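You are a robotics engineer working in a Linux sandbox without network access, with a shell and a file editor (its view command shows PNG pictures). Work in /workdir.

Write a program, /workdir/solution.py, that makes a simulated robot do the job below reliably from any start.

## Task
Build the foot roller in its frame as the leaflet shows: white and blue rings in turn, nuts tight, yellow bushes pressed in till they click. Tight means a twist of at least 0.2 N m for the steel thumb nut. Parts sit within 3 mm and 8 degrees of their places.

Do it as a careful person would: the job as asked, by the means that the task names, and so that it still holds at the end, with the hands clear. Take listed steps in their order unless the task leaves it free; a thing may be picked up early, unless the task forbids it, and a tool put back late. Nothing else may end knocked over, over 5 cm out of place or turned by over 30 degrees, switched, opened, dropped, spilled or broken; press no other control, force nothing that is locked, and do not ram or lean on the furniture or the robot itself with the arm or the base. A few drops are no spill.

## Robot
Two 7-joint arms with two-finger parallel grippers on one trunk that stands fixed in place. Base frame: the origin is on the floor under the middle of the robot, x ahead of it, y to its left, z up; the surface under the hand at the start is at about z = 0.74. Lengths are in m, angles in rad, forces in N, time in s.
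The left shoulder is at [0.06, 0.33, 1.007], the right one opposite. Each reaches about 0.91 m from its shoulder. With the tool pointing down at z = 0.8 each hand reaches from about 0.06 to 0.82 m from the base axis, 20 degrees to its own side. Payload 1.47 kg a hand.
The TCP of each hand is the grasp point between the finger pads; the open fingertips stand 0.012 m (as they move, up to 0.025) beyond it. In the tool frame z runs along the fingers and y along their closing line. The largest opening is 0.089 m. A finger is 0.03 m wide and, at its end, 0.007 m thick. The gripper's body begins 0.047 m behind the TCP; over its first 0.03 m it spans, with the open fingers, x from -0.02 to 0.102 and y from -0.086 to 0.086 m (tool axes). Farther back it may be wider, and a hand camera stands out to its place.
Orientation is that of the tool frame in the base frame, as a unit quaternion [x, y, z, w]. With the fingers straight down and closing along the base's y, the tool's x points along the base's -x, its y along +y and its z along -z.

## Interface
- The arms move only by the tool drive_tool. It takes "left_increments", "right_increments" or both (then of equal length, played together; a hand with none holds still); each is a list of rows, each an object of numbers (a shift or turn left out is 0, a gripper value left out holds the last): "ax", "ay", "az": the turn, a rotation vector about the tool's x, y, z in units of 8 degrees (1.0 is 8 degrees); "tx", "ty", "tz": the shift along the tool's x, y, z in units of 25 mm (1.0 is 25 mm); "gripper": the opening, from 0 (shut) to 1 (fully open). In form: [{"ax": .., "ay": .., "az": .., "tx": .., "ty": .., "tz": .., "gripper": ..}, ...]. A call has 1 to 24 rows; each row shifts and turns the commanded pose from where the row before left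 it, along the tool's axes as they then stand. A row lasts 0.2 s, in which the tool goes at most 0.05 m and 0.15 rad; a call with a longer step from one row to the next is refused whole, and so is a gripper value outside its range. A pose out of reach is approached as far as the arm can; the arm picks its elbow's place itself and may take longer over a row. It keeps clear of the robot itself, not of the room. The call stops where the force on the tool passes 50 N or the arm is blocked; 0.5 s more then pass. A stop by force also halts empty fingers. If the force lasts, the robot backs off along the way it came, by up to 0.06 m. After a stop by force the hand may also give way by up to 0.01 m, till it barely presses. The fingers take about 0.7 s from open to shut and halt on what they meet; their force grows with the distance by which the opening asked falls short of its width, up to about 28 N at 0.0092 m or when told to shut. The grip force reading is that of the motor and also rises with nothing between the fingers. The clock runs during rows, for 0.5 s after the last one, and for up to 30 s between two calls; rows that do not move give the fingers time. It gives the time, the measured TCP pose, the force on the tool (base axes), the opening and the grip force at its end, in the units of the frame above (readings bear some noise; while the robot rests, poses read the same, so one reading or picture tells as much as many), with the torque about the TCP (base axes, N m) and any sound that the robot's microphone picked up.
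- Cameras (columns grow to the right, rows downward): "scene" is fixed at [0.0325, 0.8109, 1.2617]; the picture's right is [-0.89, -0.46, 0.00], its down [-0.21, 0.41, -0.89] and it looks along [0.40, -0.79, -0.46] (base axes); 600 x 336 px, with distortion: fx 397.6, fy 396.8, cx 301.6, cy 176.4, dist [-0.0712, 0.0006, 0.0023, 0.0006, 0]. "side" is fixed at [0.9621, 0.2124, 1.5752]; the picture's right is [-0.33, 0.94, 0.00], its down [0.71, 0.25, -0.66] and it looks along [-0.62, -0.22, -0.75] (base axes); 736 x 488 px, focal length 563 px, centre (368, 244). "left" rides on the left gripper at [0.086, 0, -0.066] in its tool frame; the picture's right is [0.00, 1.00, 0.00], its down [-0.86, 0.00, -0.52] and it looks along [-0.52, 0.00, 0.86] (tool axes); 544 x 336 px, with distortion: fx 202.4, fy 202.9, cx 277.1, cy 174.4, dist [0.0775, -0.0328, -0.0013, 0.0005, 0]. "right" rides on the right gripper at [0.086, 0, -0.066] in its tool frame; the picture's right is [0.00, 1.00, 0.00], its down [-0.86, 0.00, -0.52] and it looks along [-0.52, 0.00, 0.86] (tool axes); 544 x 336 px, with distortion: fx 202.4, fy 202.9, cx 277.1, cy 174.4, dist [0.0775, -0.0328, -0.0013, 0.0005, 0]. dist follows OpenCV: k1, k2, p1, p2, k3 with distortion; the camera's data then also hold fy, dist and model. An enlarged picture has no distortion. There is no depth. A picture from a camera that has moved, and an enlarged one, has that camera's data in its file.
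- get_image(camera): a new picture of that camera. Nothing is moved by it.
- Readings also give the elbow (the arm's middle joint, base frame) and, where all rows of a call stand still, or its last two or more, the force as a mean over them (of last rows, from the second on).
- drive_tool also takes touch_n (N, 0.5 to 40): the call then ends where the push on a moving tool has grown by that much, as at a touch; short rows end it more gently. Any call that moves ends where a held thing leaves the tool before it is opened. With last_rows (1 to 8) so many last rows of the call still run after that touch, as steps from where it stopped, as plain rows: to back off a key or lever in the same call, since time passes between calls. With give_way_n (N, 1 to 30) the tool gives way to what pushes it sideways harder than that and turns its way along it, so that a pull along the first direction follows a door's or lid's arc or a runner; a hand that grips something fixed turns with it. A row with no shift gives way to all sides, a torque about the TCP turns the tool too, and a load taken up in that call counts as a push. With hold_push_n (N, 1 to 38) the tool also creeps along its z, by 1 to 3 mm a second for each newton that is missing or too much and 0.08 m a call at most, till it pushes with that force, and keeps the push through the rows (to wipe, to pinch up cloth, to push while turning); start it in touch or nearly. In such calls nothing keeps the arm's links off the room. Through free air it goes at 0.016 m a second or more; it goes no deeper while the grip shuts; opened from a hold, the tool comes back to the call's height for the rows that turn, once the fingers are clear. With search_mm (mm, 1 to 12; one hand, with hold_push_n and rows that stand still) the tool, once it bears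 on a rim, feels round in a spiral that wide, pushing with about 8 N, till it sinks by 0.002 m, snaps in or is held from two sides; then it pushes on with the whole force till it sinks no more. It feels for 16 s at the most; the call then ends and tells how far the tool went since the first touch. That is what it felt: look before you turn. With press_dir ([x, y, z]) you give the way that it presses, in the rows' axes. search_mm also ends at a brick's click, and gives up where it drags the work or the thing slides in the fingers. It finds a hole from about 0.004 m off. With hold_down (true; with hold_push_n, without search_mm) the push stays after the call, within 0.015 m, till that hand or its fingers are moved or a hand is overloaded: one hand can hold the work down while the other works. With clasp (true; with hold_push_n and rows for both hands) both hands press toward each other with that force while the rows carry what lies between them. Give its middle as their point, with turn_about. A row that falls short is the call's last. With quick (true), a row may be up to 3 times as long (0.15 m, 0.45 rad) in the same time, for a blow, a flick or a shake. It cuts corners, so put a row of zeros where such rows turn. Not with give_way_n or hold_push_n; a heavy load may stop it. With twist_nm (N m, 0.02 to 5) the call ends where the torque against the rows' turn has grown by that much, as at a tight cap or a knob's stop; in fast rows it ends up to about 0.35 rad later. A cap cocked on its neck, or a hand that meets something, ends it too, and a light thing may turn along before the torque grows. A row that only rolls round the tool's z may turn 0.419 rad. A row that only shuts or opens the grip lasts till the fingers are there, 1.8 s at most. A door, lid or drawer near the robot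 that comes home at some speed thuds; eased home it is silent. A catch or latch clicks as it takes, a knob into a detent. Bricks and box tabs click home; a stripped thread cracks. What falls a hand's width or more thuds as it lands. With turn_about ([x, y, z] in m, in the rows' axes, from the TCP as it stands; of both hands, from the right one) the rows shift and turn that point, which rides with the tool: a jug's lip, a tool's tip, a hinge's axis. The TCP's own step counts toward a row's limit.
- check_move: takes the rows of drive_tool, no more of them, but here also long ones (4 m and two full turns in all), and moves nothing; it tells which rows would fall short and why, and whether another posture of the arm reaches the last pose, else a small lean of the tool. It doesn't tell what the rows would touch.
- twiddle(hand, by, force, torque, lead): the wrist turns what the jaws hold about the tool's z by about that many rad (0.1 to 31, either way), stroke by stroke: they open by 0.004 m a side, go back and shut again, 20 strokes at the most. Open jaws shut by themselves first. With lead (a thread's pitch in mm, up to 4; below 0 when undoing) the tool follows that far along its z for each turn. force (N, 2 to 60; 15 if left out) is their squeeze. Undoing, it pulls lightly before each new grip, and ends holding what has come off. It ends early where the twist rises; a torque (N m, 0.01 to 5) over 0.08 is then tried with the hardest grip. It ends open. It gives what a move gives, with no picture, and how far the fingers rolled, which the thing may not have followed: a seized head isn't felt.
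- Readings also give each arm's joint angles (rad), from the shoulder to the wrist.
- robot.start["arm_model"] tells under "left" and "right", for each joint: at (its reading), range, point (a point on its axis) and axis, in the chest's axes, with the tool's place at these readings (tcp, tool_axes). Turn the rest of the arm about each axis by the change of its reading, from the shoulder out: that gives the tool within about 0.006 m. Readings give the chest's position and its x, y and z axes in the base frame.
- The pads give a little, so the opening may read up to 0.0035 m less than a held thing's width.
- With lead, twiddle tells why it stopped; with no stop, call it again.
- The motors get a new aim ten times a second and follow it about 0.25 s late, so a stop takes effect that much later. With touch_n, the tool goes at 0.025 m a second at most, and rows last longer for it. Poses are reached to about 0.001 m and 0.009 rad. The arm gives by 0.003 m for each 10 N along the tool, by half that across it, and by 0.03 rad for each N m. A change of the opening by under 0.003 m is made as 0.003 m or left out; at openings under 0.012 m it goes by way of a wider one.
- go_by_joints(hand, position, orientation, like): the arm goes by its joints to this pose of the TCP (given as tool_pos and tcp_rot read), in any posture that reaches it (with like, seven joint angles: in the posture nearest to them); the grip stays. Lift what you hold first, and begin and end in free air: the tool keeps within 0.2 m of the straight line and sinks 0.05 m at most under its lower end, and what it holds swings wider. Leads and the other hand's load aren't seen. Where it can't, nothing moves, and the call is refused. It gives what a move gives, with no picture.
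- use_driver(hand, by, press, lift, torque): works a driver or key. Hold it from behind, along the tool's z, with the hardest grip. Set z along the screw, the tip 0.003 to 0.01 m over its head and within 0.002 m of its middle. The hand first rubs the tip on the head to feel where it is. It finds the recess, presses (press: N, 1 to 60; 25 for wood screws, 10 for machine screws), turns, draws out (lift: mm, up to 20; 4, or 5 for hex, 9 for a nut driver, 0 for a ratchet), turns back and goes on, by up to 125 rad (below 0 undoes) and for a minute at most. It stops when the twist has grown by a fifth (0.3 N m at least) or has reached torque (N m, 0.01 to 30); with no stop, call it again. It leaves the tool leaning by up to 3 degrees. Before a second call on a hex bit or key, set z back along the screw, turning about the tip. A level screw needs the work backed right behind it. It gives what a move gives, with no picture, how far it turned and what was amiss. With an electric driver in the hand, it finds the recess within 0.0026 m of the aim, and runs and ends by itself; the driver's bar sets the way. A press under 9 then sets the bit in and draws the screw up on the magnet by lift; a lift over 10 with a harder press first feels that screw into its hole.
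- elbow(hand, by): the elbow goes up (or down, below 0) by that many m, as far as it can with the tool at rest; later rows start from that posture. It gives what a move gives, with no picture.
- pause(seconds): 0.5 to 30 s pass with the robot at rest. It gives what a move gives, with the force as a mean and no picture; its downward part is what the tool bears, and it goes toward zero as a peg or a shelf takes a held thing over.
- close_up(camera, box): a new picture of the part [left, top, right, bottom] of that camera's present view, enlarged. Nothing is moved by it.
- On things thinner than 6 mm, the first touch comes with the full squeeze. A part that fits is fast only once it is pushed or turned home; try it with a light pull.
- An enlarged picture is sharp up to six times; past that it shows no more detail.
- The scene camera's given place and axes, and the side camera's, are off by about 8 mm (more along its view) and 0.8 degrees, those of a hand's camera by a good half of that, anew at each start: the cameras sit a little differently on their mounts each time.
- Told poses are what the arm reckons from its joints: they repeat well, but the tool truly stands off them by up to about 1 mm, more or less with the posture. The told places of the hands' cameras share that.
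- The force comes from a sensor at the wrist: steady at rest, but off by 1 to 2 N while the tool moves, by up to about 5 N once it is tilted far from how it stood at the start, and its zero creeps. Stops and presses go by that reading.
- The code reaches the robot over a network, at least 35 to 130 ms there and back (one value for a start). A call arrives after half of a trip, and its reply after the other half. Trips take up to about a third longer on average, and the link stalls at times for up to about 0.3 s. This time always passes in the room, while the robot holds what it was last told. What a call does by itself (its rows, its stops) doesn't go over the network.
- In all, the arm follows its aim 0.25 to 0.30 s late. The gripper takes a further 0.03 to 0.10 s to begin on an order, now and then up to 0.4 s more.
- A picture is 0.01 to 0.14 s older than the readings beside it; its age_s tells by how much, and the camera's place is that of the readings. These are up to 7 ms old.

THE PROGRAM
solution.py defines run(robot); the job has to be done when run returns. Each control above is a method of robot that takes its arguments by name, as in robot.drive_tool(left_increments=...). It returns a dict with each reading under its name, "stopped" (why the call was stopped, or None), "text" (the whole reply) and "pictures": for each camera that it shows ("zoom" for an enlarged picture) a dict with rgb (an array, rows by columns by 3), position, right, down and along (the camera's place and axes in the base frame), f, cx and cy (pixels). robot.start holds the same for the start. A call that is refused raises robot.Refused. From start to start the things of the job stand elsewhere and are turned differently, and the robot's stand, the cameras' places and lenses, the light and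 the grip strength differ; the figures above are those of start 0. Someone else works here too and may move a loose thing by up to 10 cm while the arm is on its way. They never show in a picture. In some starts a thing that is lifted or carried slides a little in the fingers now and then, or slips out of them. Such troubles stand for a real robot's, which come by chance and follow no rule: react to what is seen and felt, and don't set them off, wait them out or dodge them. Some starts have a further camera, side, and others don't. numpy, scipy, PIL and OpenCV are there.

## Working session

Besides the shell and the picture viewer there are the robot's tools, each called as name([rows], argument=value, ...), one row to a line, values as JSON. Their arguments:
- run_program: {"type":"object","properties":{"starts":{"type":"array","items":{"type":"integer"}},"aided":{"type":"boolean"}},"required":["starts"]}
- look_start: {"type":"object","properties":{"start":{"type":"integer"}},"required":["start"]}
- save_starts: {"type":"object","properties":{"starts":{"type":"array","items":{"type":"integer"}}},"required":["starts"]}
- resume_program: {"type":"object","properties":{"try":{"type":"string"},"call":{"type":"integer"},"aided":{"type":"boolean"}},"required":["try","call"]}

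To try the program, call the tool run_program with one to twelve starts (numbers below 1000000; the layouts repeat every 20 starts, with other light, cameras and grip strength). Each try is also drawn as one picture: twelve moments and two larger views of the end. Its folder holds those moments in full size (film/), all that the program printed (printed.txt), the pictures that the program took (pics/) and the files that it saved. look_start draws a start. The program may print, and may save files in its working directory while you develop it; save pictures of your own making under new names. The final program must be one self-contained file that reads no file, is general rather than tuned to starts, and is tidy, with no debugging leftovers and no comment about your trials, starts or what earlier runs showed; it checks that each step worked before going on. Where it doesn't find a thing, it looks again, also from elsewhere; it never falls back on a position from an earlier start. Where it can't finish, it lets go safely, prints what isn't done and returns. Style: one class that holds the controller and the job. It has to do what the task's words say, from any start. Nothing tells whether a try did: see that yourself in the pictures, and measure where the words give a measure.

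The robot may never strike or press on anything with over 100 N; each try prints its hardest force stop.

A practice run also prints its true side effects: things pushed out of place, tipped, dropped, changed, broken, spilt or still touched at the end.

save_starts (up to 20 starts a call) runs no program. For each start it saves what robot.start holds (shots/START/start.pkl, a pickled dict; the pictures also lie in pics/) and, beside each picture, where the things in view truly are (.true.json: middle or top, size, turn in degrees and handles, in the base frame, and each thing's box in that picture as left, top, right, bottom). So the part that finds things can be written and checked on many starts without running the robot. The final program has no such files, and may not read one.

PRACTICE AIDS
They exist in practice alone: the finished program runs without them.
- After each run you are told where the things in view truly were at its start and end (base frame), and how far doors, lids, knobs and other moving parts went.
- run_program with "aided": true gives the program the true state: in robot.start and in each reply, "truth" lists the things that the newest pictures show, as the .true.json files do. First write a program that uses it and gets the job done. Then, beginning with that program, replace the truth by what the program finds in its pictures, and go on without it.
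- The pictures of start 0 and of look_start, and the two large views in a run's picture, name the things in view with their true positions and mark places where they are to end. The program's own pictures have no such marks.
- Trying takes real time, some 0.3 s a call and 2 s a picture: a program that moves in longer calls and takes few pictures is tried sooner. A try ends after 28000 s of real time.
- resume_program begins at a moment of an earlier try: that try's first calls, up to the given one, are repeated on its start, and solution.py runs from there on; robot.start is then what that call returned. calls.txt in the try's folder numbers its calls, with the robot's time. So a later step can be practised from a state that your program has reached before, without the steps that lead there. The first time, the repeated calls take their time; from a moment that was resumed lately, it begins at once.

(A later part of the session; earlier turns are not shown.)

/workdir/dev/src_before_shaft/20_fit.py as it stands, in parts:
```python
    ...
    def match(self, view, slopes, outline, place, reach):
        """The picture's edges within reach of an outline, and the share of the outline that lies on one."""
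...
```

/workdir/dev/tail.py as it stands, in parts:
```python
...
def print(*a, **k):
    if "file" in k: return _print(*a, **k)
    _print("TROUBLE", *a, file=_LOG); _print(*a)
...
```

```bash
cd /workdir; cat src/60_job.py; cat dev/x6.py; cat dev/fits.py; cat dev/mk.sh
```

```text
    # ------------------------------------------------------------------ putting parts in

    def height_over(self, seat):
        """How far the held part stands over its seat."""
        return (self.tool() @ self.held.pose)[2, 3] - seat[2, 3]

    def tool_for(self, seat, height=0.0):
        """The tool's pose that holds the part at a height over its seat."""
        return shifted(seat, height * UP) @ np.linalg.inv(self.held.pose)

    def entry(self, kind, seat):
        """The height over its seat at which a part stands just clear of what it goes onto."""
        if kind is SHAFT:
            return 60 * MM
        return self.frame[2, 3] + STUD_TOP + 5 * MM + kind.height - seat[2, 3]

    def line_up(self, seat):
        """Brings the held part over its seat, allowing for how it lies in the fingers."""
        height = self.entry(self.held.kind, seat)
        self.bring(self.tool_for(seat, height))
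        for _ in range(3):
            self.check_held()
            miss = np.linalg.inv(self.aim) @ self.tool_for(seat, height)
            self.move(self.tool_for(seat, height), rest=2)
            if np.linalg.norm(miss[:3, 3]) < 4 * MM and np.linalg.norm(turn_of(miss)) < 2 * DEG:
                return

    def lower(self, seat, spare):
        """Lowers the held part to within spare of its seat; on a rim it feels for the way in."""
        self.feel(self.tool_for(seat, -3 * MM), 10)
        if self.height_over(seat) > spare:
            self.play([self.aim] * 2, hold_push_n=10, search_mm=4)
        if self.height_over(seat) > spare:
            raise RuntimeError(f"the {self.held.kind.name} did not go in")

    def set_down(self, seat):
        self.lower(seat, 4 * MM)
        self.let_go()

    def thread_ring(self, seat):
        """Takes a ring down over the shaft's hexagon, turning it if it catches, as far as the palm allows."""
        kind = self.held.kind
        for turn in (0, 12, -12, 24, -24):
            turned = seat @ upright((0, 0, 0), turn * DEG)
            if turn:
                self.move(self.tool_for(turned, self.height_over(seat) + 5 * MM))
            self.feel(self.raised(self.tool_for(turned, -2 * MM), self.frame[2, 3] + STUD_TOP + 4 * MM - PALM), 6)
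            if seat[2, 3] + self.height_over(seat) - kind.height < self.frame[2, 3] + HEX_TOP - 8 * MM:
                return self.let_go()
        raise RuntimeError(f"the {kind.name} did not go onto the shaft")

    def screw_nut(self, seat):
        """Runs a nut down its stud till the twist at the wrist tells that it is tight."""
        self.lower(seat, 9 * MM)
        for _ in range(5):
            self.state = self.robot.twiddle(hand=self.hand, by=31, force=15, torque=NUT_TWIST, lead=NUT_PITCH / MM)
            self.aim, stopped = self.tool(), self.state["stopped"] or ""
            if stopped or self.height_over(seat) < -2.5 * MM:
                break
        self.let_go()
        told = re.search(r"([\d.]+) N m", stopped)
        twist = NUT_TWIST if "torque asked" in stopped else float(told[1]) if told else 0.0
        if twist < LEAST_TWIST:
            raise RuntimeError(f"the thumb nut did not come tight: {stopped or 'it turns freely'}")

    def press_bush(self, seat):
        """Sets a bush into the plate, then presses on its flange with the fingertips till it clicks."""
        self.lower(seat, 7 * MM)
        self.let_go(20 * MM, 0)
        on_flange = seat @ hand_pose((0, 0, fingertip(PRESS_GAP)), 0)
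        self.move(shifted(on_flange, 14 * MM * UP), gap=PRESS_GAP, speed=0.05, rest=3)
        self.feel(on_flange, 4)
        self.play([self.aim] * 10, hold_push_n=PRESS_FORCE)
        self.move(shifted(on_flange, 70 * MM * UP), gap=BUSH.width + SPARE_GAP, rest=2)
        if self.clicks <= sum(part.kind is BUSH for part in self.fitted):
            raise RuntimeError("the yellow bush did not click")

    def seat(self, part):
        return self.seat_turn(self.hand, part.kind, self.frame @ part.pose)

    def on_spindle(self, part):
        """The pose of a part that is seen on its seat or caught above it, or None."""
        kind = part.kind
        if self.seat(part) is None:
            self.use(OTHER[self.hand])
        seat = self.seat(part)
        over = self.raised(shifted(seat @ self.grip_pose(kind), 60 * MM * UP))
        if distance(over, self.aim) > 5 * MM or not -15 * MM < self.aim[2, 3] - over[2, 3] < 30 * MM:
            self.travel(over, kind.width + SPARE_GAP, rest=2)
        if kind is SHAFT:
            foot = shifted(seat, -COLLAR_FOOT * UP)
            seen = self.sight(standing_shaft_outline, foot, (MM, MM, MM, 0.04, 0.04, 0), step=0.5 * MM)
            return seat if seen.share > 0.55 else None
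        spin = 0 if kind is BUSH else 2 * DEG if kind is PLATE else kind.period / 2
        caught = (self.entry(kind, seat) - 5 * MM) / 2
        for height, slack in ((0, 2 * MM), (caught, caught)):
            seen = self.sight(kind.outline, shifted(seat, height * UP), (2 * MM, 2 * MM, slack, 0, 0, spin),
                              (0, 0, 0, 0.01, 0.01, 0), MM)
            if seen.share > (0.38 if kind in RINGS else 0.5):
                return seen.pose
        return None

    def sits(self, found, part):
        return found is not None and abs(found[2, 3] - (self.frame @ part.pose)[2, 3]) < 3 * MM

    def attempt(self, part):
        """Takes a part from wherever it is now to its seat, and checks that it is there."""
        kind = part.kind
        found = self.on_spindle(part) if self.astray else None
        if found is None:
            if self.astray and kind is SHAFT:
                self.rescue_shaft()
            elif self.astray and kind.solid:
                self.rescue(kind)
            if self.held is None:
                self.fetch(kind, part.pose)
            self.line_up(self.seat(part))
        elif kind in (NUT, BUSH) or not self.sits(found, part):
            self.close_on(kind, found)
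        if self.held is not None:
            put_in = {WHITE.name: self.thread_ring, BLUE.name: self.thread_ring,
                      NUT.name: self.screw_nut, BUSH.name: self.press_bush}.get(kind.name, self.set_down)
            put_in(self.seat(part))
            found = self.on_spindle(part)
        if not self.sits(found, part):
            raise RuntimeError(f"the {kind.name} is not on its seat")
        self.astray = None
        self.fitted.append(part)

    def back_off(self):
        """Lifts the hand clear after a mishap. An empty one looks round; a grip that keeps failing is given up."""
        self.aim = self.tool()
        if self.held:
            self.held.chances -= 1
            self.play(self.path([shifted(self.aim, 40 * MM * UP)], 0.1))
        self.untwist()
        if self.held is None:
            self.move(self.raised(self.aim))
            self.grip(FULL_GAP)
            if self.hand in self.frames:
                self.look_round()
        elif self.held.chances < 0:
            self.put_down(self.hand)

    def persist(self, step, *arguments):
        """Does a step of the job; after a mishap it backs off and goes on from how things stand then."""
        for tries in range(1, TRIES + 1):
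            try:
                if tries > 1:
                    self.back_off()
                return step(*arguments)
            except (RuntimeError, self.robot.Refused) as trouble:
                if tries == TRIES:
                    raise
                print(f"Trying again: {trouble}.")

    # ------------------------------------------------------------------ the job

    def prepare(self):
        """Finds the frame, calibrates both hands' cameras on it, and finds the parts and the shafts' stand."""
        for hand in ("right", "left"):
            if hand not in self.frames:
                self.use(hand)
                self.calibrate(self.frames["right"] if self.frames else self.find_frame())
                self.survey(SURVEY)
        if self.stand is None:
            self.search_bench(0.9)
        if self.stand is None:
            raise RuntimeError("the shafts' stand was not found")
        for end in (-1, 1):
            place = self.stand @ upright((0, end * STAND_PITCH, STORED_SHAFT_TOP), np.pi / 2)
            self.things.append(SimpleNamespace(kind=SHAFT, pose=place, score=2.0))

    def withdraw(self):
        """Puts down what the hand still holds and takes it clear of the work."""
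        if self.held:
            self.put_down(self.hand)
        self.park()

    def build(self):
        """Does the whole job, or as much of it as can be done in order, and tells what is left."""
        parts = leaflet()
        try:
            self.persist(self.prepare)
            for part in parts:
                self.persist(self.attempt, part)
        except (RuntimeError, self.robot.Refused) as trouble:
            left = ", ".join(part.kind.name for part in parts[len(self.fitted):])
            print(f"Stopped because {trouble}. Not done: {left}.")
        try:
            self.persist(self.withdraw)
        except (RuntimeError, self.robot.Refused) as trouble:
            print(f"The {self.hand} hand is not clear of the work: {trouble}.")


def run(robot):
    FootRoller(robot).build()
_wrap("plan_raising", lambda self, r, lying: _L(" raising", r.hand, round(r.cost, 2), _six(r.target), "grip", _six(r.grip), "hole", r.hole is not None and _six(r.hole @ r.grip)))
def _PRE(job):
    rng = np.random.default_rng(int(job.robot.start["pictures"]["left"]["rgb"].sum()) % 100000 + len(job.fitted))
    real, count = job.robot._r, {}
    class Dropper:
        start, Refused = real.start, real.Refused
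        def __getattr__(s, n): return getattr(real, n)
        def drive_tool(s, **k):
            import sys
            names = [sys._getframe(i).f_code.co_name for i in range(1, 7)]
            rows = k.get(job.hand + "_increments")
            step = len(job.fitted)
            if job.held and job.held.kind is _WHAT and "bring" in names and "travel" in names and len(rows) > 7 and count.get(step, 0) < _TIMES:
                count[step] = count.get(step, 0) + 1
                at = int(rng.uniform(0.1, 0.8) * len(rows))
                rows[at]["gripper"] = (job.held.kind.width + 0.004) / FULL_GAP
                k[job.hand + "_increments"] = rows[:at + 4]
                st = dict(real.drive_tool(**k)); st["stopped"] = "injected: the held thing left the tool"
                return st
            return real.drive_tool(**k)
    job.robot._r = Dropper()
    full = leaflet()
    globals()["leaflet"] = lambda: [full[i] for i in _PARTS]
_WHAT, _TIMES, _PARTS = SHAFT, 1, (0, 1)
from off import *
def loadfit(run,n):
    f=pickle.load(open(sorted(glob.glob(f'runs/{run}*/fit{n:03d}.pkl'),key=len)[0],'rb')); v=f['view']; v['rgb']=cv2.imdecode(v['rgb'],1); f['view']=SimpleNamespace(**v)
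    f['views']=[f['view']]+[unpack(x) for x in f.get('views',[])]; return f
def unpack(v): return SimpleNamespace(**dict(v,rgb=cv2.imdecode(v['rgb'],1)))
KINDS={k.name:k for k in (SHAFT,WHITE,BLUE,PLATE,NUT,BUSH)}
def outl(f): return getattr(S,f['outline'],None) or KINDS[f['outline'][:-8]].solid
if __name__=='__main__':
    run=sys.argv[1]; ims=[]; redo='redo' in sys.argv
    for n in [int(a) for a in sys.argv[2:] if a.isdigit()]:
        f=loadfit(run,n); o=outl(f)
        if redo:
            r=F.fit(f['views'],o,f['guess'],*f['args'],**f['kw']); f['pose']=r.pose; f['share']=r.share; print(n,round(r.share,2),six(np.linalg.inv(f['guess'])@r.pose))
        im=draw(f['view'],o,f['pose'])[::-1,::-1].copy(); cv2.putText(im,f"{n} {f['who']} {f['share']:.2f}",(5,40),0,1.2,(0,255,255),2); ims.append(im)
    sheet(ims,min(3,len(ims)),'dev/t1.png')
#!/bin/bash
# mk.sh [final | resume RUNPREFIX CALL [extra.py] | with extra.py]
cd /workdir; if [ "$1" = final ]; then cat src/*.py > solution.py; else cat src/*.py dev/tail.py > solution.py; fi
if [ "$1" = resume ]; then echo "_STATE, _FIRST = '$(base64 -w0 $(ls -d runs/$2*|head -1)/state$(printf %03d $3).z)', $3" >> solution.py; [ -n "$4" ] && cat $4 >> solution.py; fi
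if [ "$1" = with ]; then cat $2 >> solution.py; fi
python3 -m py_compile solution.py && wc -l solution.py
```

```bash
cd /workdir; cat dev/off.py; cat dev/tail.py | head -120; ls runs | tail -12; ls runs/028_start2 | head -40
```

```text
import sys,glob,types,pickle,numpy as np,cv2,time
src=''.join(open(f).read() for f in sorted(glob.glob('/workdir/src/*.py')))
S=types.ModuleType('S'); exec(compile(src,'solution_cat','exec'),S.__dict__)
globals().update({k:v for k,v in S.__dict__.items() if not k.startswith('__')})
F=S.FootRoller.__new__(S.FootRoller)
np.set_printoptions(suppress=True,linewidth=170,precision=3)
def draw(view,outline,place,name=None,k=2,text=''):
    im=cv2.resize(view.rgb[:,:,::-1],None,fx=k,fy=k,interpolation=cv2.INTER_CUBIC)
    _,px,n=F.trace(view,outline,place)
    for p in px: cv2.circle(im,tuple(np.round((p+0.5)*k-0.5).astype(int).tolist()),k,(0,0,255),-1)
    cv2.putText(im,text,(4,im.shape[0]-10),0,0.5*k,(255,255,255),k)
    if name: cv2.imwrite(name,im)
    return im
def sheet(ims,cols,name,w=544):
    ims=[cv2.resize(i,(w,w*333//544),interpolation=cv2.INTER_AREA) for i in ims]
    while len(ims)%cols: ims.append(np.zeros_like(ims[0]))
    cv2.imwrite(name,np.vstack([np.hstack(ims[i:i+cols]) for i in range(0,len(ims),cols)]))
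def six(m): return np.r_[m[:3,3]*1000,S.turn_of(m)/S.DEG]


# ---- development logging (not part of the final program)
import pickle as _pk, traceback as _tb, os as _os
_LOG = open("log.txt", "w", buffering=1); _N = [0]
def _L(*a): print(*a, file=_LOG)
def _six(m): return np.round(np.r_[m[:3, 3] * 1000, turn_of(m) / DEG], 1).tolist()
def _extra(st):
    return " | ".join(x for x in st["text"].split("\n") if x.strip() and not x.startswith(("left_", "right_", "chest", "time", "left joints", "right joints")))
class _Spy:
    def __init__(s, r): s._r = r; s.start = r.start; s.Refused = r.Refused; s.n = 0; s.job = None; s.truth = None
    def __getattr__(s, name):
        def call(**k):
            st = getattr(s._r, name)(**k); s.n += 1
            if name == "get_image" and st.get("truth"): s.truth = st["truth"]
            if name not in ("get_image", "close_up", "check_move"):
                h = s.job.hand; ex = _extra(st)
                opts = {a: b for a, b in k.items() if "incr" not in a}
                rows = k.get(h + "_increments", [])
                _L(f"  #{s.n} {name[:5]} {h[0]} t{st['time']:.0f} r{len(rows)} {opts or ''} p{np.round(np.array(st[h + '_tool_pos']) * 1000, 1).tolist()} F{np.round(st[h + '_ft_force'], 1).tolist()} M{np.round(st[h + '_moment'], 2).tolist()} g{st[h + '_finger_gap'] * 1000:.1f} q{np.round(st[h + '_joint angles'], 1).tolist()} {ex}")
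            return st
        return call
def _wrap(name, after=None):
    f = getattr(FootRoller, name)
    def g(self, *a, **k):
        if after is None: _L(name.upper(), [getattr(x, "name", x) for x in a if not isinstance(x, np.ndarray)], "call", self.robot.n)
        try: r = f(self, *a, **k)
        except RuntimeError as e:
            raise
        if after: after(self, r, *a, **k)
        return r
    setattr(FootRoller, name, g)
def _pack(view):
    v = dict(vars(view)); v["rgb"] = cv2.imencode(".jpg", view.rgb, [cv2.IMWRITE_JPEG_QUALITY, 97])[1]; return v
def _fit(self, r, views, outline, guess, *a, **k):
    _N[0] += 1
    v = _pack(views[0]); oname = outline.__name__ if outline.__name__ != "outline" else [n for n, x in _KINDS.items() if x.solid is outline][0] + "_outline"
    import sys; who = [sys._getframe(i).f_code.co_name for i in (2, 3, 4)]; who = [w for w in who if w not in ("sight", "g", "<genexpr>", "<listcomp>")][0]
    _pk.dump(dict(view=v, views=[_pack(x) for x in views[1:]], truth=getattr(self.robot, "truth", None), outline=oname, guess=guess, args=a, kw=k, pose=r.pose, share=r.share, who=who), open(f"fit{_N[0]:03d}.pkl", "wb"))
    _L(f" fit{_N[0]} {who} {oname[:-8].replace(" ", "_")} {r.share:.2f} d{_six(np.linalg.inv(guess) @ r.pose)} at{np.round(r.pose[:3, 3] * 1000, 1).tolist()}" + (f" tilt{tilt_of(r.pose) / DEG:.0f} {[round(float(m.share), 2) for m in r.sets]} {_near(self, r.pose)}" if len(views) > 1 else ""))
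def _near(job, p):
    t = [x for x in getattr(job.robot, "truth", None) or [] if np.linalg.norm(np.array(x["centre"]) - p[:3, 3]) < 0.03]
    return [(x["name"][:6], x["centre"], x["tilt"]) for x in t]
def _susp(self, r, kind, views, known, near):
    _N[0] += 1
    _pk.dump(dict(views=[_pack(v) for v in views], kind=kind.name, known=[(t.kind.name, t.pose) for t in known], near=near, hand=self.hand, state=_dump(self), truth=getattr(self.robot, "truth", None)), open(f"sus{_N[0]:03d}.pkl", "wb"))
    _L(f" suspects{_N[0]}", [np.round(x * 1000).astype(int).tolist() for x in r[:6]], "near", np.round(near[:2, 3] * 1000).tolist())
_wrap("suspects", _susp)
_wrap("examine", lambda self, r, kind, spot: _L(" examined", kind.name, np.round(spot * 1000).tolist(), r is not None and (round(tilt_of(r) / DEG), _six(r)[:3], round(self.clearance(kind, r) * 1000, 1), _near(self, r))))
_wrap("plan_righting", lambda self, r, *a: _L(" righting", self.hand, r and (round(r.cost, 2), _six(r.target)[:3], f"yaw{yaw_of(r.target) / DEG:.0f} lean{np.arcsin(r.target[2, 0]):.2f} put{np.arcsin(r.grip[2, 0]):.2f}")))
_wrap("fit", _fit)
_wrap("plan_grip", lambda self, r, *a: _L(r and f" plan {r.hand} yaw{yaw_of(r.place) / DEG:.0f} lean{r.lean} room{r.room * 1000:.0f} direct {r.direct}"))
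_wrap("calibrate", lambda self, r, *a: _L(" cal", self.hand, _six(self.mount_error[self.hand]), _six(self.frame)))
_wrap("look_round", lambda self, r: _L(" things", " ".join(f"{t.kind.name[:2]}{t.score * 100:.0f}({t.pose[0, 3] * 1000:.0f},{t.pose[1, 3] * 1000:.0f})" for t in self.things)))
for _n in [n for n in vars(FootRoller) if n in ("put_down", "search_bench", "rescue", "stand_up")]:
    _wrap(_n, (lambda *a, **k: None) if _n in ("set_shaft", "thread_ring", "lay_plate", "screw_nut", "press_bush", "fetch", "line_up") else None)
import zlib as _z, base64 as _b64, io as _io
_KINDS = {k.name: k for k in (SHAFT, WHITE, BLUE, PLATE, NUT, BUSH)}
class _P(_pk.Pickler):
    def persistent_id(s, o):
        if isinstance(o, SimpleNamespace) and getattr(o, "name", None) in _KINDS and _KINDS[o.name] is o: return o.name
class _U(_pk.Unpickler):
    def persistent_load(s, n): return _KINDS[n]
def _dump(job):
    d = {k: v for k, v in vars(job).items() if k not in ("robot", "state")}
    d["lens"] = {h: dict(p, rgb=np.zeros_like(p["rgb"])) for h, p in job.lens.items()}
    b = _io.BytesIO(); _P(b).dump(d); return _z.compress(b.getvalue())
def _save(job): open(f"state{job.robot.n:03d}.z", "wb").write(_dump(job))
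_add = FootRoller.persist
def _add2(self, step, *a):
    if step.__name__ == "prepare" and len(self.frames) == 2: return
    if a:
        part = a[0]
        if any(p.kind is part.kind and np.allclose(p.pose, part.pose) for p in self.fitted): return
        _save(self); _L("ADD", len(self.fitted), part.kind.name, round(part.pose[1, 3] * 1000), "call", self.robot.n)
    return _add(self, step, *a)
FootRoller.persist = _add2
_rec = FootRoller.back_off
def _rec2(self, *a):
    _save(self); return _rec(self, *a)
FootRoller.back_off = _rec2
_print = print
def print(*a, **k):
    if "file" in k: return _print(*a, **k)
    _print("TROUBLE", *a, file=_LOG); _print(*a)
_STATE, _FIRST, _PRE = None, 0, None
def run(robot):
    spy = _Spy(robot)
    if _STATE:
        job = FootRoller.__new__(FootRoller); job.astray = None; job.failed = []; vars(job).update(_U(_io.BytesIO(_z.decompress(_b64.b64decode(_STATE)))).load())
        job.robot, job.state, spy.n = spy, robot.start, _FIRST
    else: job = FootRoller(spy)
    spy.job = job
    try:
        if _PRE: _PRE(job)
        job.build()
    except Exception: _print(_tb.format_exc()[-200:]); _L(_tb.format_exc())
    _print("fitted", len(job.fitted), "calls", spy.n)
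027_start0
027_start1
027_start2
027_start3
027_start4
027_start5
027_start6
027_start7
028_start0
028_start1
028_start2
028_start3
calls.txt
film
film.png
fit001.pkl
fit002.pkl
fit003.pkl
fit004.pkl
fit005.pkl
fit006.pkl
fit007.pkl
fit008.pkl
fit009.pkl
fit010.pkl
fit011.pkl
fit012.pkl
fit013.pkl
fit014.pkl
fit015.pkl
fit016.pkl
fit017.pkl
fit018.pkl
fit019.pkl
fit020.pkl
fit021.pkl
fit022.pkl
fit023.pkl
fit024.pkl
fit025.pkl
fit026.pkl
fit027.pkl
fit028.pkl
fit029.pkl
fit030.pkl
fit031.pkl
fit032.pkl
fit033.pkl
fit034.pkl
fit035.pkl
fit036.pkl
fit037.pkl
```

```bash
cd /workdir; tail -40 runs/028_start2/log.txt | cut -c1-220
```

```text
PUT_DOWN ['right'] call 304
  #305 drive r t642 r14  p[364.9, -17.5, 1005.7] F[-0.2, 0.5, -0.8] M[-0.06, -0.02, -0.01] g13.6 q[3.1, -0.8, -1.6, 1.6, 2.3, -1.5, -2.9] right hand out of reach, approached as far as the arm can: row 1 (row 1: joint 1 a
  #306 drive r t644 r9  p[366.9, -15.9, 995.7] F[-0.1, 0.3, -0.9] M[-0.04, -0.01, 0.0] g13.6 q[3.1, -0.9, -1.6, 1.6, 2.3, -1.5, -2.9] right hand out of reach, approached as far as the arm can: row 2 (row 2: joint 1 at it
TROUBLE Trying again: the right arm fell short of its aim.
  #307 drive r t645 r5  p[368.3, -16.9, 1004.2] F[-0.1, 0.2, -1.1] M[-0.03, -0.01, 0.0] g13.6 q[3.1, -0.8, -1.6, 1.6, 2.3, -1.5, -2.9] right hand out of reach, approached as far as the arm can: row 2 (row 2: joint 1 at i
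  #308 drive r t646 r2  p[368.6, -16.6, 1005.9] F[0.0, 0.4, -1.0] M[-0.05, -0.01, 0.0] g13.6 q[3.1, -0.8, -1.6, 1.6, 2.3, -1.5, -2.9] right hand out of reach, approached as far as the arm can: row 2 (row 2: joint 1 at it
PUT_DOWN ['right'] call 308
  #309 drive r t647 r14  p[368.8, -16.7, 1005.3] F[-0.2, 0.4, -1.0] M[-0.04, -0.02, 0.01] g13.6 q[3.1, -0.8, -1.6, 1.6, 2.3, -1.5, -2.9] right hand out of reach, approached as far as the arm can: row 1 (row 1: joint 1 at
  #310 drive r t648 r9  p[370.9, -15.3, 995.2] F[-0.1, 0.4, -0.9] M[-0.06, -0.02, 0.01] g13.6 q[3.1, -0.9, -1.6, 1.6, 2.3, -1.5, -2.9] right hand out of reach, approached as far as the arm can: row 2 (row 2: joint 1 at i
TROUBLE Trying again: the right arm fell short of its aim.
  #311 drive r t649 r4  p[372.1, -16.0, 1003.2] F[-0.2, 0.3, -1.0] M[-0.03, -0.02, 0.0] g13.6 q[3.1, -0.9, -1.6, 1.6, 2.3, -1.5, -2.9] right hand out of reach, approached as far as the arm can: row 2 (row 2: joint 1 at i
  #312 drive r t650 r2  p[372.8, -16.4, 1005.1] F[-0.1, 0.4, -1.1] M[-0.04, -0.01, 0.0] g13.6 q[3.1, -0.9, -1.6, 1.5, 2.3, -1.5, -2.9] right hand out of reach, approached as far as the arm can: row 2 (row 2: joint 1 at i
PUT_DOWN ['right'] call 312
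  #313 drive r t651 r14  p[373.2, -16.1, 1004.2] F[0.0, 0.3, -1.0] M[-0.04, -0.01, 0.0] g13.6 q[3.1, -0.9, -1.6, 1.6, 2.3, -1.5, -3.0] right hand out of reach, approached as far as the arm can: row 1 (row 1: joint 1 at i
  #314 drive r t652 r9  p[374.5, -15.1, 994.2] F[0.1, 0.4, -1.0] M[-0.05, 0.01, 0.0] g13.6 q[3.1, -0.9, -1.6, 1.6, 2.3, -1.5, -3.0] right hand out of reach, approached as far as the arm can: row 2 (row 2: joint 1 at its 
TROUBLE Trying again: the right arm fell short of its aim.
  #315 drive r t653 r5  p[375.1, -14.4, 1001.6] F[0.0, 0.3, -0.9] M[-0.05, 0.0, 0.0] g13.6 q[3.1, -0.9, -1.6, 1.5, 2.3, -1.5, -3.0] right hand out of reach, approached as far as the arm can: row 2 (row 2: joint 1 at its 
  #316 drive r t654 r2  p[376.3, -15.2, 1003.8] F[-0.1, 0.3, -1.1] M[-0.03, -0.01, 0.0] g13.6 q[3.1, -0.9, -1.6, 1.5, 2.3, -1.5, -3.0] right hand out of reach, approached as far as the arm can: row 2 (row 2: joint 1 at i
PUT_DOWN ['right'] call 316
  #317 drive r t656 r14  p[376.5, -15.2, 1002.0] F[-0.1, 0.4, -0.8] M[-0.05, -0.01, 0.01] g13.6 q[3.1, -0.9, -1.6, 1.5, 2.3, -1.5, -3.0] right hand out of reach, approached as far as the arm can: row 1 (row 1: joint 1 at
  #318 drive r t657 r9  p[377.8, -14.0, 992.4] F[-0.1, 0.4, -0.9] M[-0.04, -0.01, 0.0] g13.6 q[3.1, -0.9, -1.6, 1.6, 2.2, -1.5, -3.0] right hand out of reach, approached as far as the arm can: row 2 (row 2: joint 1 at it
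TROUBLE Trying again: the right arm fell short of its aim.
  #319 drive r t658 r5  p[377.7, -15.7, 1006.6] F[0.1, 0.5, -0.9] M[-0.05, 0.02, 0.01] g13.6 q[3.1, -0.9, -1.5, 1.5, 2.2, -1.6, -2.9] right hand out of reach, approached as far as the arm can: row 3 (row 3: joint 1 at it
  #320 drive r t659 r2  p[379.5, -15.7, 1009.2] F[0.0, 0.4, -1.0] M[-0.06, 0.0, 0.01] g13.6 q[3.1, -0.9, -1.5, 1.5, 2.2, -1.6, -3.0] right hand out of reach, approached as far as the arm can: row 2 (row 2: joint 1 at its
PUT_DOWN ['right'] call 320
  #321 drive r t660 r14  p[378.7, -16.5, 1004.3] F[-0.1, 0.5, -0.9] M[-0.06, -0.01, 0.0] g13.6 q[3.1, -0.8, -1.6, 1.5, 2.3, -1.5, -3.1] right hand out of reach, approached as far as the arm can: row 2 (row 2: joint 1, 7 
  #322 drive r t661 r9  p[376.7, -15.1, 981.4] F[0.0, 0.4, -0.8] M[-0.05, 0.0, 0.01] g13.6 q[3.1, -0.9, -1.6, 1.6, 2.2, -1.5, -3.1] right hand out of reach, approached as far as the arm can: row 2 (row 2: joint 1, 7 at i
TROUBLE Trying again: the right arm fell short of its aim.
  #323 drive r t663 r5  p[375.9, -16.6, 1001.7] F[-0.1, 0.4, -0.9] M[-0.04, -0.01, 0.0] g13.6 q[3.1, -0.9, -1.5, 1.6, 2.2, -1.5, -3.1] right hand out of reach, approached as far as the arm can: row 3 (row 3: joint 1, 7 a
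  #324 drive r t664 r2  p[376.4, -17.9, 1002.7] F[-0.2, 0.4, -1.0] M[-0.05, -0.02, 0.0] g13.6 q[3.1, -0.9, -1.5, 1.5, 2.2, -1.5, -3.1] right hand out of reach, approached as far as the arm can: row 2 (row 2: joint 1, 7 a
PUT_DOWN ['right'] call 324
  #325 drive r t665 r13  p[375.0, -18.2, 1000.4] F[0.0, 0.5, -0.8] M[-0.06, 0.01, 0.0] g13.6 q[3.1, -0.9, -1.5, 1.6, 2.2, -1.6, -3.1] right hand out of reach, approached as far as the arm can: row 1 (row 1: joint 1, 7 at
  #326 drive r t666 r8  p[374.4, -16.9, 977.6] F[0.1, 0.3, -1.0] M[-0.04, 0.01, 0.0] g13.6 q[3.1, -1.0, -1.5, 1.6, 2.2, -1.5, -3.1] right hand out of reach, approached as far as the arm can: row 2 (row 2: joint 1, 7 at i
TROUBLE Trying again: the right arm fell short of its aim.
  #327 drive r t667 r5  p[373.6, -18.9, 998.1] F[-0.1, 0.5, -1.0] M[-0.06, -0.01, 0.0] g13.6 q[3.1, -1.0, -1.5, 1.6, 2.2, -1.6, -3.1] right hand out of reach, approached as far as the arm can: row 3 (row 3: joint 1, 7 at
  #328 drive r t668 r2  p[373.1, -20.2, 999.9] F[-0.1, 0.7, -1.1] M[-0.08, 0.0, 0.0] g13.6 q[3.1, -1.0, -1.5, 1.6, 2.2, -1.6, -3.1] right hand out of reach, approached as far as the arm can: row 2 (row 2: joint 1, 7 at i
PUT_DOWN ['right'] call 328
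  #329 drive r t670 r12  p[372.8, -19.7, 998.1] F[-0.2, 0.5, -1.1] M[-0.05, -0.02, 0.0] g13.6 q[3.1, -1.0, -1.4, 1.6, 2.1, -1.6, -3.1] right hand out of reach, approached as far as the arm can: row 1 (row 1: joint 1, 7 a
  #330 drive r t670 r8  p[371.7, -19.1, 985.0] F[-0.1, 0.5, -0.8] M[-0.06, -0.01, 0.01] g13.6 q[3.1, -1.0, -1.4, 1.6, 2.1, -1.6, -3.1] right hand out of reach, approached as far as the arm can: row 2 (row 2: joint 1, 7 a
TROUBLE The right hand is not clear of the work: the right arm fell short of its aim.
```

```bash
cd /workdir; grep -n -E "TROUBLE|raising|find_lying|ADD|PUT_DOWN" runs/028_start2/log.txt | head -30 | cut -c1-260; echo; grep -n "raising" runs/028_start2/log.txt | tail -1
```

```text
50:ADD 0 shaft 30 call 48
61:TROUBLE Trying again: the shaft has slipped out of the fingers.
81: fit21 find_lying_shaft shaft 0.35 d[0.3, -1.7, 1.8, -3.1, 13.6, 0.0] at[413.2, 55.1, 758.3] tilt76 [0.28, 0.27, 0.43, 0.55] [('hexago', [0.412, 0.054, 0.76], 80)]
90: fit22 find_lying_shaft shaft 0.29 d[2.0, 2.1, -4.4, 3.3, -1.1, 0.0] at[430.9, 58.2, 760.0] tilt91 [0.33, 0.19, 0.32, 0.26] [('hexago', [0.412, 0.054, 0.76], 80)]
99: fit23 find_lying_shaft shaft 0.36 d[-5.2, 1.6, 1.9, 3.0, 1.1, 0.0] at[420.2, 1.2, 752.8] tilt89 [0.25, 0.48, 0.35, 0.36] []
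110: fit24 find_lying_shaft shaft 0.37 d[-5.0, 1.7, -0.3, 3.0, 1.0, 0.0] at[420.2, 0.9, 753.0] tilt89 [0.23, 0.42, 0.34, 0.39] []
119: fit25 find_lying_shaft shaft 0.62 d[1.7, 1.3, 0.3, 1.9, 9.7, 0.0] at[412.2, 54.3, 759.7] tilt80 [0.55, 0.62, 0.61, 0.7] [('hexago', [0.412, 0.054, 0.76], 80)]
120: raising left 18.15 [393.1, 51.4, 773.9, -13.0, 171.0, 0.7] grip [17.3, 0.0, -84.6, -128.6, -0.0, 125.9] hole False
149: fit27 find_lying_shaft shaft 0.49 d[-11.5, 3.9, -1.2, -0.7, -5.2, 0.0] at[387.4, -259.1, 746.5] tilt95 [0.33, 0.48, 0.5, 0.61] [('hexago', [0.387, -0.26, 0.748], 93)]
158: fit28 find_lying_shaft shaft 0.29 d[-11.8, -4.1, -2.7, -4.1, 9.5, 0.0] at[370.8, -259.1, 746.2] tilt80 [0.17, 0.27, 0.39, 0.32] [('hexago', [0.387, -0.26, 0.748], 93)]
167: fit29 find_lying_shaft shaft 0.18 d[-11.8, -4.1, 0.1, -0.3, 7.0, -0.0] at[334.6, -207.6, 746.2] tilt83 [0.17, 0.11, 0.19, 0.19] []
178: fit30 find_lying_shaft shaft 0.56 d[-10.3, -1.9, -0.9, 0.4, -3.5, 0.0] at[387.1, -259.9, 747.7] tilt93 [0.49, 0.74, 0.55, 0.57] [('hexago', [0.387, -0.26, 0.748], 93)]
179: raising left -2.2 [359.3, -260.1, 772.1, -0.6, 149.5, 0.1] grip [26.1, 0.0, -41.7, -0.0, -117.0, -0.0] hole [299.8, 41.9, 840.7, 145.9, -19.2, 89.4]
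212:ADD 1 shaft -30 call 235
226:TROUBLE Trying again: the shaft has slipped out of the fingers.
244: fit40 find_lying_shaft shaft 0.69 d[-9.5, -1.8, 4.1, 1.1, -3.1, 0.0] at[372.6, 9.0, 748.5] tilt93 [0.62, 0.5, 0.79, 0.76] [('hexago', [0.372, 0.008, 0.748], 93)]
245: raising right 1.18 [371.4, 13.3, 768.6, 105.8, 141.3, -4.0] grip [20.3, 0.0, -64.6, -0.0, -91.2, -0.0] hole [305.5, -39.4, 819.4, -120.6, -15.9, -118.1]
253:TROUBLE Trying again: the right arm fell short of its aim.
256:PUT_DOWN ['right'] call 278
259:TROUBLE Trying again: the right arm fell short of its aim.
262:PUT_DOWN ['right'] call 282
265:TROUBLE Trying again: the right arm fell short of its aim.
268:PUT_DOWN ['right'] call 286
271:TROUBLE Trying again: the right arm fell short of its aim.
274:PUT_DOWN ['right'] call 290
277:TROUBLE Trying again: the right arm fell short of its aim.
280:PUT_DOWN ['right'] call 294
283:TROUBLE Trying again: the right arm fell short of its aim.
286:PUT_DOWN ['right'] call 298
289:TROUBLE Stopped because the right arm fell short of its aim. Not done: shaft.

245: raising right 1.18 [371.4, 13.3, 768.6, 105.8, 141.3, -4.0] grip [20.3, 0.0, -64.6, -0.0, -91.2, -0.0] hole [305.5, -39.4, 819.4, -120.6, -15.9, -118.1]
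```

```bash
cd /workdir; for s in 0 1 2 3; do echo == $s; grep -E "find_lying" runs/028_start$s/log.txt | cut -c1-260 | head -14; done
```

```text
== 0
 fit21 find_lying_shaft shaft 0.52 d[2.8, 0.0, 0.8, -0.5, 10.1, -0.0] at[378.0, -11.5, 760.8] tilt80 [0.44, 0.49, 0.55, 0.55] [('hexago', [0.378, -0.011, 0.761], 79)]
 fit24 find_lying_shaft shaft 0.48 d[2.9, -0.1, 0.7, -0.4, 10.2, 0.0] at[377.8, -11.4, 760.9] tilt80 [0.37, 0.46, 0.51, 0.58] [('hexago', [0.378, -0.011, 0.761], 79)]
 fit25 find_lying_shaft shaft 0.32 d[4.6, 0.1, 4.4, -0.7, -11.1, -0.0] at[363.1, -18.5, 762.6] tilt101 [0.39, 0.29, 0.34, 0.29] [('hexago', [0.378, -0.011, 0.761], 79)]
 fit26 find_lying_shaft shaft 0.25 d[2.3, -1.4, -0.6, 3.0, 6.6, -0.0] at[286.1, -46.2, 760.3] tilt83 [0.27, 0.4, 0.12, 0.23] []
 fit27 find_lying_shaft shaft 0.53 d[2.6, -1.3, -1.3, -0.6, 11.3, -0.0] at[378.0, -11.1, 760.6] tilt79 [0.4, 0.55, 0.57, 0.5] [('hexago', [0.378, -0.011, 0.761], 79)]
 fit30 find_lying_shaft shaft 0.39 d[4.1, 0.4, 0.0, -0.2, 7.5, -0.0] at[377.4, -12.1, 762.1] tilt83 [0.42, 0.32, 0.49, 0.36] [('hexago', [0.378, -0.011, 0.761], 79)]
 fit31 find_lying_shaft shaft 0.35 d[4.6, 0.1, 4.4, -0.7, -10.7, -0.0] at[363.1, -18.5, 762.6] tilt101 [0.38, 0.29, 0.36, 0.33] [('hexago', [0.378, -0.011, 0.761], 79)]
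 fit32 find_lying_shaft shaft 0.25 d[-0.3, 1.4, -0.5, -2.9, 5.5, 0.0] at[285.8, -46.4, 757.7] tilt85 [0.19, 0.35, 0.21, 0.28] []
 fit33 find_lying_shaft shaft 0.36 d[5.4, -0.4, -1.7, 3.4, 8.3, -0.0] at[377.9, -12.0, 763.4] tilt82 [0.38, 0.29, 0.44, 0.35] [('hexago', [0.378, -0.011, 0.761], 79)]
 fit34 find_lying_shaft shaft 0.23 d[-15.5, -3.9, 1.8, -2.7, 13.9, 0.0] at[391.9, -11.1, 742.5] tilt76 [0.24, 0.21, 0.45, 0.15] [('hexago', [0.378, -0.011, 0.761], 79)]
 fit35 find_lying_shaft shaft 0.35 d[-11.3, 0.7, 4.1, 0.3, 1.9, 0.0] at[371.4, -78.3, 746.7] tilt88 [0.27, 0.37, 0.4, 0.33] []
 fit36 find_lying_shaft shaft 0.57 d[2.6, 0.0, 0.8, -0.6, 10.5, 0.0] at[378.0, -11.5, 760.6] tilt80 [0.45, 0.58, 0.57, 0.56] [('hexago', [0.378, -0.011, 0.761], 79)]
 fit39 find_lying_shaft shaft 0.41 d[3.0, 0.1, 0.4, -0.5, 9.4, -0.0] at[377.6, -11.7, 761.0] tilt81 [0.38, 0.38, 0.58, 0.44] [('hexago', [0.378, -0.011, 0.761], 79)]
 fit40 find_lying_shaft shaft 0.32 d[4.7, 0.2, 4.5, -0.7, -11.0, -0.0] at[363.0, -18.4, 762.7] tilt101 [0.35, 0.26, 0.37, 0.28] [('hexago', [0.378, -0.011, 0.761], 79)]
== 1
 fit21 find_lying_shaft shaft 0.27 d[-12.5, 1.0, -2.2, 0.5, -6.8, -0.0] at[492.9, -58.7, 745.5] tilt97 [0.24, 0.3, 0.26, 0.27] []
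 fit22 find_lying_shaft shaft 0.22 d[-4.4, -0.4, -3.5, -4.0, -8.2, -0.0] at[555.4, -116.8, 753.6] tilt98 [0.22, 0.31, 0.21, 0.18] []
 fit23 find_lying_shaft shaft 0.32 d[-2.5, 4.0, 0.3, 3.4, -10.4, 0.0] at[539.9, -56.3, 755.5] tilt100 [0.28, 0.35, 0.39, 0.28] [('hexago', [0.524, -0.06, 0.76], 81)]
 fit24 find_lying_shaft shaft 0.31 d[-2.1, 2.3, 2.6, 3.9, 11.3, 0.0] at[500.1, -60.3, 755.9] tilt79 [0.34, 0.28, 0.34, 0.28] [('hexago', [0.524, -0.06, 0.76], 81)]
 fit25 find_lying_shaft shaft 0.26 d[2.8, -0.5, 0.1, -3.2, 3.2, 0.0] at[435.7, -45.4, 760.8] tilt87 [0.23, 0.34, 0.19, 0.29] []
 fit26 find_lying_shaft shaft 0.44 d[0.3, -2.3, -2.6, 3.8, -8.5, 0.0] at[512.6, -60.2, 758.3] tilt98 [0.37, 0.5, 0.45, 0.44] [('hexago', [0.524, -0.06, 0.76], 81)]
 fit27 find_lying_shaft shaft 0.42 d[-8.6, -2.2, 2.1, -3.1, -7.7, -0.0] at[520.4, -3.3, 749.4] tilt98 [0.42, 0.23, 0.52, 0.43] []
 fit28 find_lying_shaft shaft 0.22 d[4.0, 0.3, 2.0, -0.2, 7.8, -0.0] at[497.2, -62.9, 762.0] tilt82 [0.21, 0.2, 0.27, 0.23] [('hexago', [0.524, -0.06, 0.76], 81)]
 fit29 find_lying_shaft shaft 0.40 d[4.0, -2.0, 2.4, -3.0, -9.9, 0.0] at[537.9, -60.0, 762.0] tilt100 [0.37, 0.36, 0.44, 0.43] [('hexago', [0.524, -0.06, 0.76], 81)]
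 fit32 find_lying_shaft shaft 0.30 d[-0.7, 2.0, 10.0, 3.6, 12.4, 0.0] at[507.6, -60.4, 757.3] tilt78 [0.32, 0.32, 0.28, 0.26] [('hexago', [0.524, -0.06, 0.76], 81)]
 fit33 find_lying_shaft shaft 0.32 d[-10.3, -1.8, 2.4, 0.7, -4.5, 0.0] at[520.9, -2.9, 747.7] tilt95 [0.3, 0.27, 0.51, 0.34] []
 fit34 find_lying_shaft shaft 0.21 d[-4.7, 0.3, 8.9, 0.6, -7.5, -0.0] at[553.4, -116.7, 753.3] tilt98 [0.22, 0.25, 0.19, 0.17] []
 fit35 find_lying_shaft shaft 0.31 d[-1.8, 2.3, 5.8, 3.9, 13.7, 0.0] at[500.8, -60.5, 756.2] tilt76 [0.37, 0.23, 0.35, 0.27] [('hexago', [0.524, -0.06, 0.76], 81)]
 fit36 find_lying_shaft shaft 0.43 d[0.4, -2.2, -2.6, 3.9, -8.3, -0.0] at[512.7, -60.2, 758.4] tilt98 [0.31, 0.49, 0.39, 0.47] [('hexago', [0.524, -0.06, 0.76], 81)]
== 2
 fit21 find_lying_shaft shaft 0.35 d[0.3, -1.7, 1.8, -3.1, 13.6, 0.0] at[413.2, 55.1, 758.3] tilt76 [0.28, 0.27, 0.43, 0.55] [('hexago', [0.412, 0.054, 0.76], 80)]
 fit22 find_lying_shaft shaft 0.29 d[2.0, 2.1, -4.4, 3.3, -1.1, 0.0] at[430.9, 58.2, 760.0] tilt91 [0.33, 0.19, 0.32, 0.26] [('hexago', [0.412, 0.054, 0.76], 80)]
 fit23 find_lying_shaft shaft 0.36 d[-5.2, 1.6, 1.9, 3.0, 1.1, 0.0] at[420.2, 1.2, 752.8] tilt89 [0.25, 0.48, 0.35, 0.36] []
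 fit24 find_lying_shaft shaft 0.37 d[-5.0, 1.7, -0.3, 3.0, 1.0, 0.0] at[420.2, 0.9, 753.0] tilt89 [0.23, 0.42, 0.34, 0.39] []
 fit25 find_lying_shaft shaft 0.62 d[1.7, 1.3, 0.3, 1.9, 9.7, 0.0] at[412.2, 54.3, 759.7] tilt80 [0.55, 0.62, 0.61, 0.7] [('hexago', [0.412, 0.054, 0.76], 80)]
 fit27 find_lying_shaft shaft 0.49 d[-11.5, 3.9, -1.2, -0.7, -5.2, 0.0] at[387.4, -259.1, 746.5] tilt95 [0.33, 0.48, 0.5, 0.61] [('hexago', [0.387, -0.26, 0.748], 93)]
 fit28 find_lying_shaft shaft 0.29 d[-11.8, -4.1, -2.7, -4.1, 9.5, 0.0] at[370.8, -259.1, 746.2] tilt80 [0.17, 0.27, 0.39, 0.32] [('hexago', [0.387, -0.26, 0.748], 93)]
 fit29 find_lying_shaft shaft 0.18 d[-11.8, -4.1, 0.1, -0.3, 7.0, -0.0] at[334.6, -207.6, 746.2] tilt83 [0.17, 0.11, 0.19, 0.19] []
 fit30 find_lying_shaft shaft 0.56 d[-10.3, -1.9, -0.9, 0.4, -3.5, 0.0] at[387.1, -259.9, 747.7] tilt93 [0.49, 0.74, 0.55, 0.57] [('hexago', [0.387, -0.26, 0.748], 93)]
 fit40 find_lying_shaft shaft 0.69 d[-9.5, -1.8, 4.1, 1.1, -3.1, 0.0] at[372.6, 9.0, 748.5] tilt93 [0.62, 0.5, 0.79, 0.76] [('hexago', [0.372, 0.008, 0.748], 93)]
== 3
 fit21 find_lying_shaft shaft 0.25 d[-0.0, 0.3, 0.3, -0.8, -1.5, 0.0] at[385.9, 103.2, 758.0] tilt91 [0.25, 0.25, 0.31, 0.21] []
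 fit22 find_lying_shaft shaft 0.55 d[0.1, -2.5, 0.3, 0.1, -0.3, 0.0] at[491.5, 106.0, 758.1] tilt90 [0.44, 0.64, 0.46, 0.69] [('hexago', [0.492, 0.105, 0.76], 90)]
 fit24 find_lying_shaft shaft 0.42 d[-17.0, -3.9, 3.9, -0.1, -0.9, -0.0] at[723.7, 361.1, 741.0] tilt91 [0.23, 0.51, 0.49, 0.36] [('hexago', [0.725, 0.363, 0.748], 93)]
 fit25 find_lying_shaft shaft 0.30 d[-14.7, -3.4, -1.5, -2.5, 9.2, -0.0] at[712.8, 352.8, 743.3] tilt81 [0.34, 0.26, 0.24, 0.38] [('hexago', [0.725, 0.363, 0.748], 93)]
 fit26 find_lying_shaft shaft 0.14 d[3.9, 1.7, -2.0, 1.1, 15.9, -0.0] at[721.2, 289.3, 761.9] tilt74 [0.1, 0.18, 0.19, 0.1] []
 fit27 find_lying_shaft shaft 0.53 d[-16.1, -3.7, 1.9, 3.6, -7.8, -0.0] at[725.0, 362.6, 741.9] tilt98 [0.39, 0.56, 0.55, 0.51] [('hexago', [0.725, 0.363, 0.748], 93)]
 fit29 find_lying_shaft shaft 0.47 d[-17.3, 2.0, -2.3, -0.1, -2.7, 0.0] at[723.4, 368.1, 740.7] tilt93 [0.42, 0.31, 0.52, 0.63] [('hexago', [0.724, 0.365, 0.748], 93)]
 fit30 find_lying_shaft shaft 0.31 d[-12.2, 3.8, -2.0, 3.4, 7.5, 0.0] at[706.4, 364.9, 745.8] tilt82 [0.34, 0.3, 0.26, 0.33] [('hexago', [0.724, 0.365, 0.748], 93)]
 fit31 find_lying_shaft shaft 0.16 d[-17.8, -2.5, -1.2, 4.2, -8.3, 0.0] at[668.6, 312.2, 740.2] tilt98 [0.24, 0.11, 0.21, 0.11] []
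 fit32 find_lying_shaft shaft 0.43 d[-16.2, -6.0, -2.1, -0.2, -4.0, 0.0] at[723.2, 362.6, 741.8] tilt94 [0.43, 0.66, 0.43, 0.31] [('hexago', [0.724, 0.365, 0.748], 93)]
 fit33 find_lying_shaft shaft 0.28 d[-12.8, 4.0, -2.1, 3.9, 8.6, 0.0] at[706.3, 364.7, 745.2] tilt81 [0.27, 0.28, 0.23, 0.29] [('hexago', [0.724, 0.365, 0.748], 93)]
 fit34 find_lying_shaft shaft 0.16 d[-17.5, 5.5, 1.3, -2.4, -8.7, 0.0] at[665.6, 312.1, 740.5] tilt99 [0.26, 0.1, 0.22, 0.09] []
 fit35 find_lying_shaft shaft 0.48 d[-11.8, 4.0, -1.1, 0.0, -3.6, 0.0] at[722.2, 365.1, 746.2] tilt94 [0.41, 0.64, 0.31, 0.56] [('hexago', [0.724, 0.365, 0.748], 93)]
 fit36 find_lying_shaft shaft 0.29 d[-13.0, -3.9, -2.1, -3.0, 8.6, 0.0] at[706.3, 364.8, 745.0] tilt81 [0.34, 0.28, 0.21, 0.3] [('hexago', [0.724, 0.365, 0.748], 93)]
```

```bash
cd /workdir; python3 - <<'E'
import glob,re,collections
st=collections.defaultdict(list)
for f in sorted(glob.glob('runs/*/log.txt')):
    run=f.split('/')[1]
    if run[:3] in('026','027','028'): continue
    for l in open(f):
        m=re.match(r' fit\d+ check_held (\S+) ([\d.]+) d\[([^\]]+)\]',l)
        if m and float(m[2])>0.6:
            d=[float(x) for x in m[3].split(',')]
            st[m[1]].append((round(d[2]),run))
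for k,v in st.items():
    print(k,len(v),[x for x in v if abs(x[0])>=3])
E
grep -l "slipped" runs/*/log.txt | grep -v -E "runs/02[678]" | wc -l; grep -h "slipped" $(ls runs/*/log.txt | grep -v -E "runs/02[678]") | sort | uniq -c
```

```text
shaft 113 [(3, '011_start5'), (-26, '017_start0'), (-3, '017_start4')]
blue 244 [(-3, '011_start5'), (-3, '013_start5'), (-5, '013_start5'), (-3, '017_start1'), (-5, '017_start6'), (-4, '019_start5'), (-4, '023_start37')]
white 249 [(3, '019_start12'), (4, '019_start19')]
plate 70 [(-4, '019_start5')]
nut 90 []
bush 87 [(3, '017_start1')]
14
      3 TROUBLE Trying again: the blue ring has slipped out of the fingers.
      3 TROUBLE Trying again: the thumb nut has slipped out of the fingers.
      1 TROUBLE Trying again: the top plate has slipped out of the fingers.
      2 TROUBLE Trying again: the white ring has slipped out of the fingers.
     23 TROUBLE the blue ring has slipped out of the fingers
      7 TROUBLE the thumb nut has slipped out of the fingers
      9 TROUBLE the white ring has slipped out of the fingers
```

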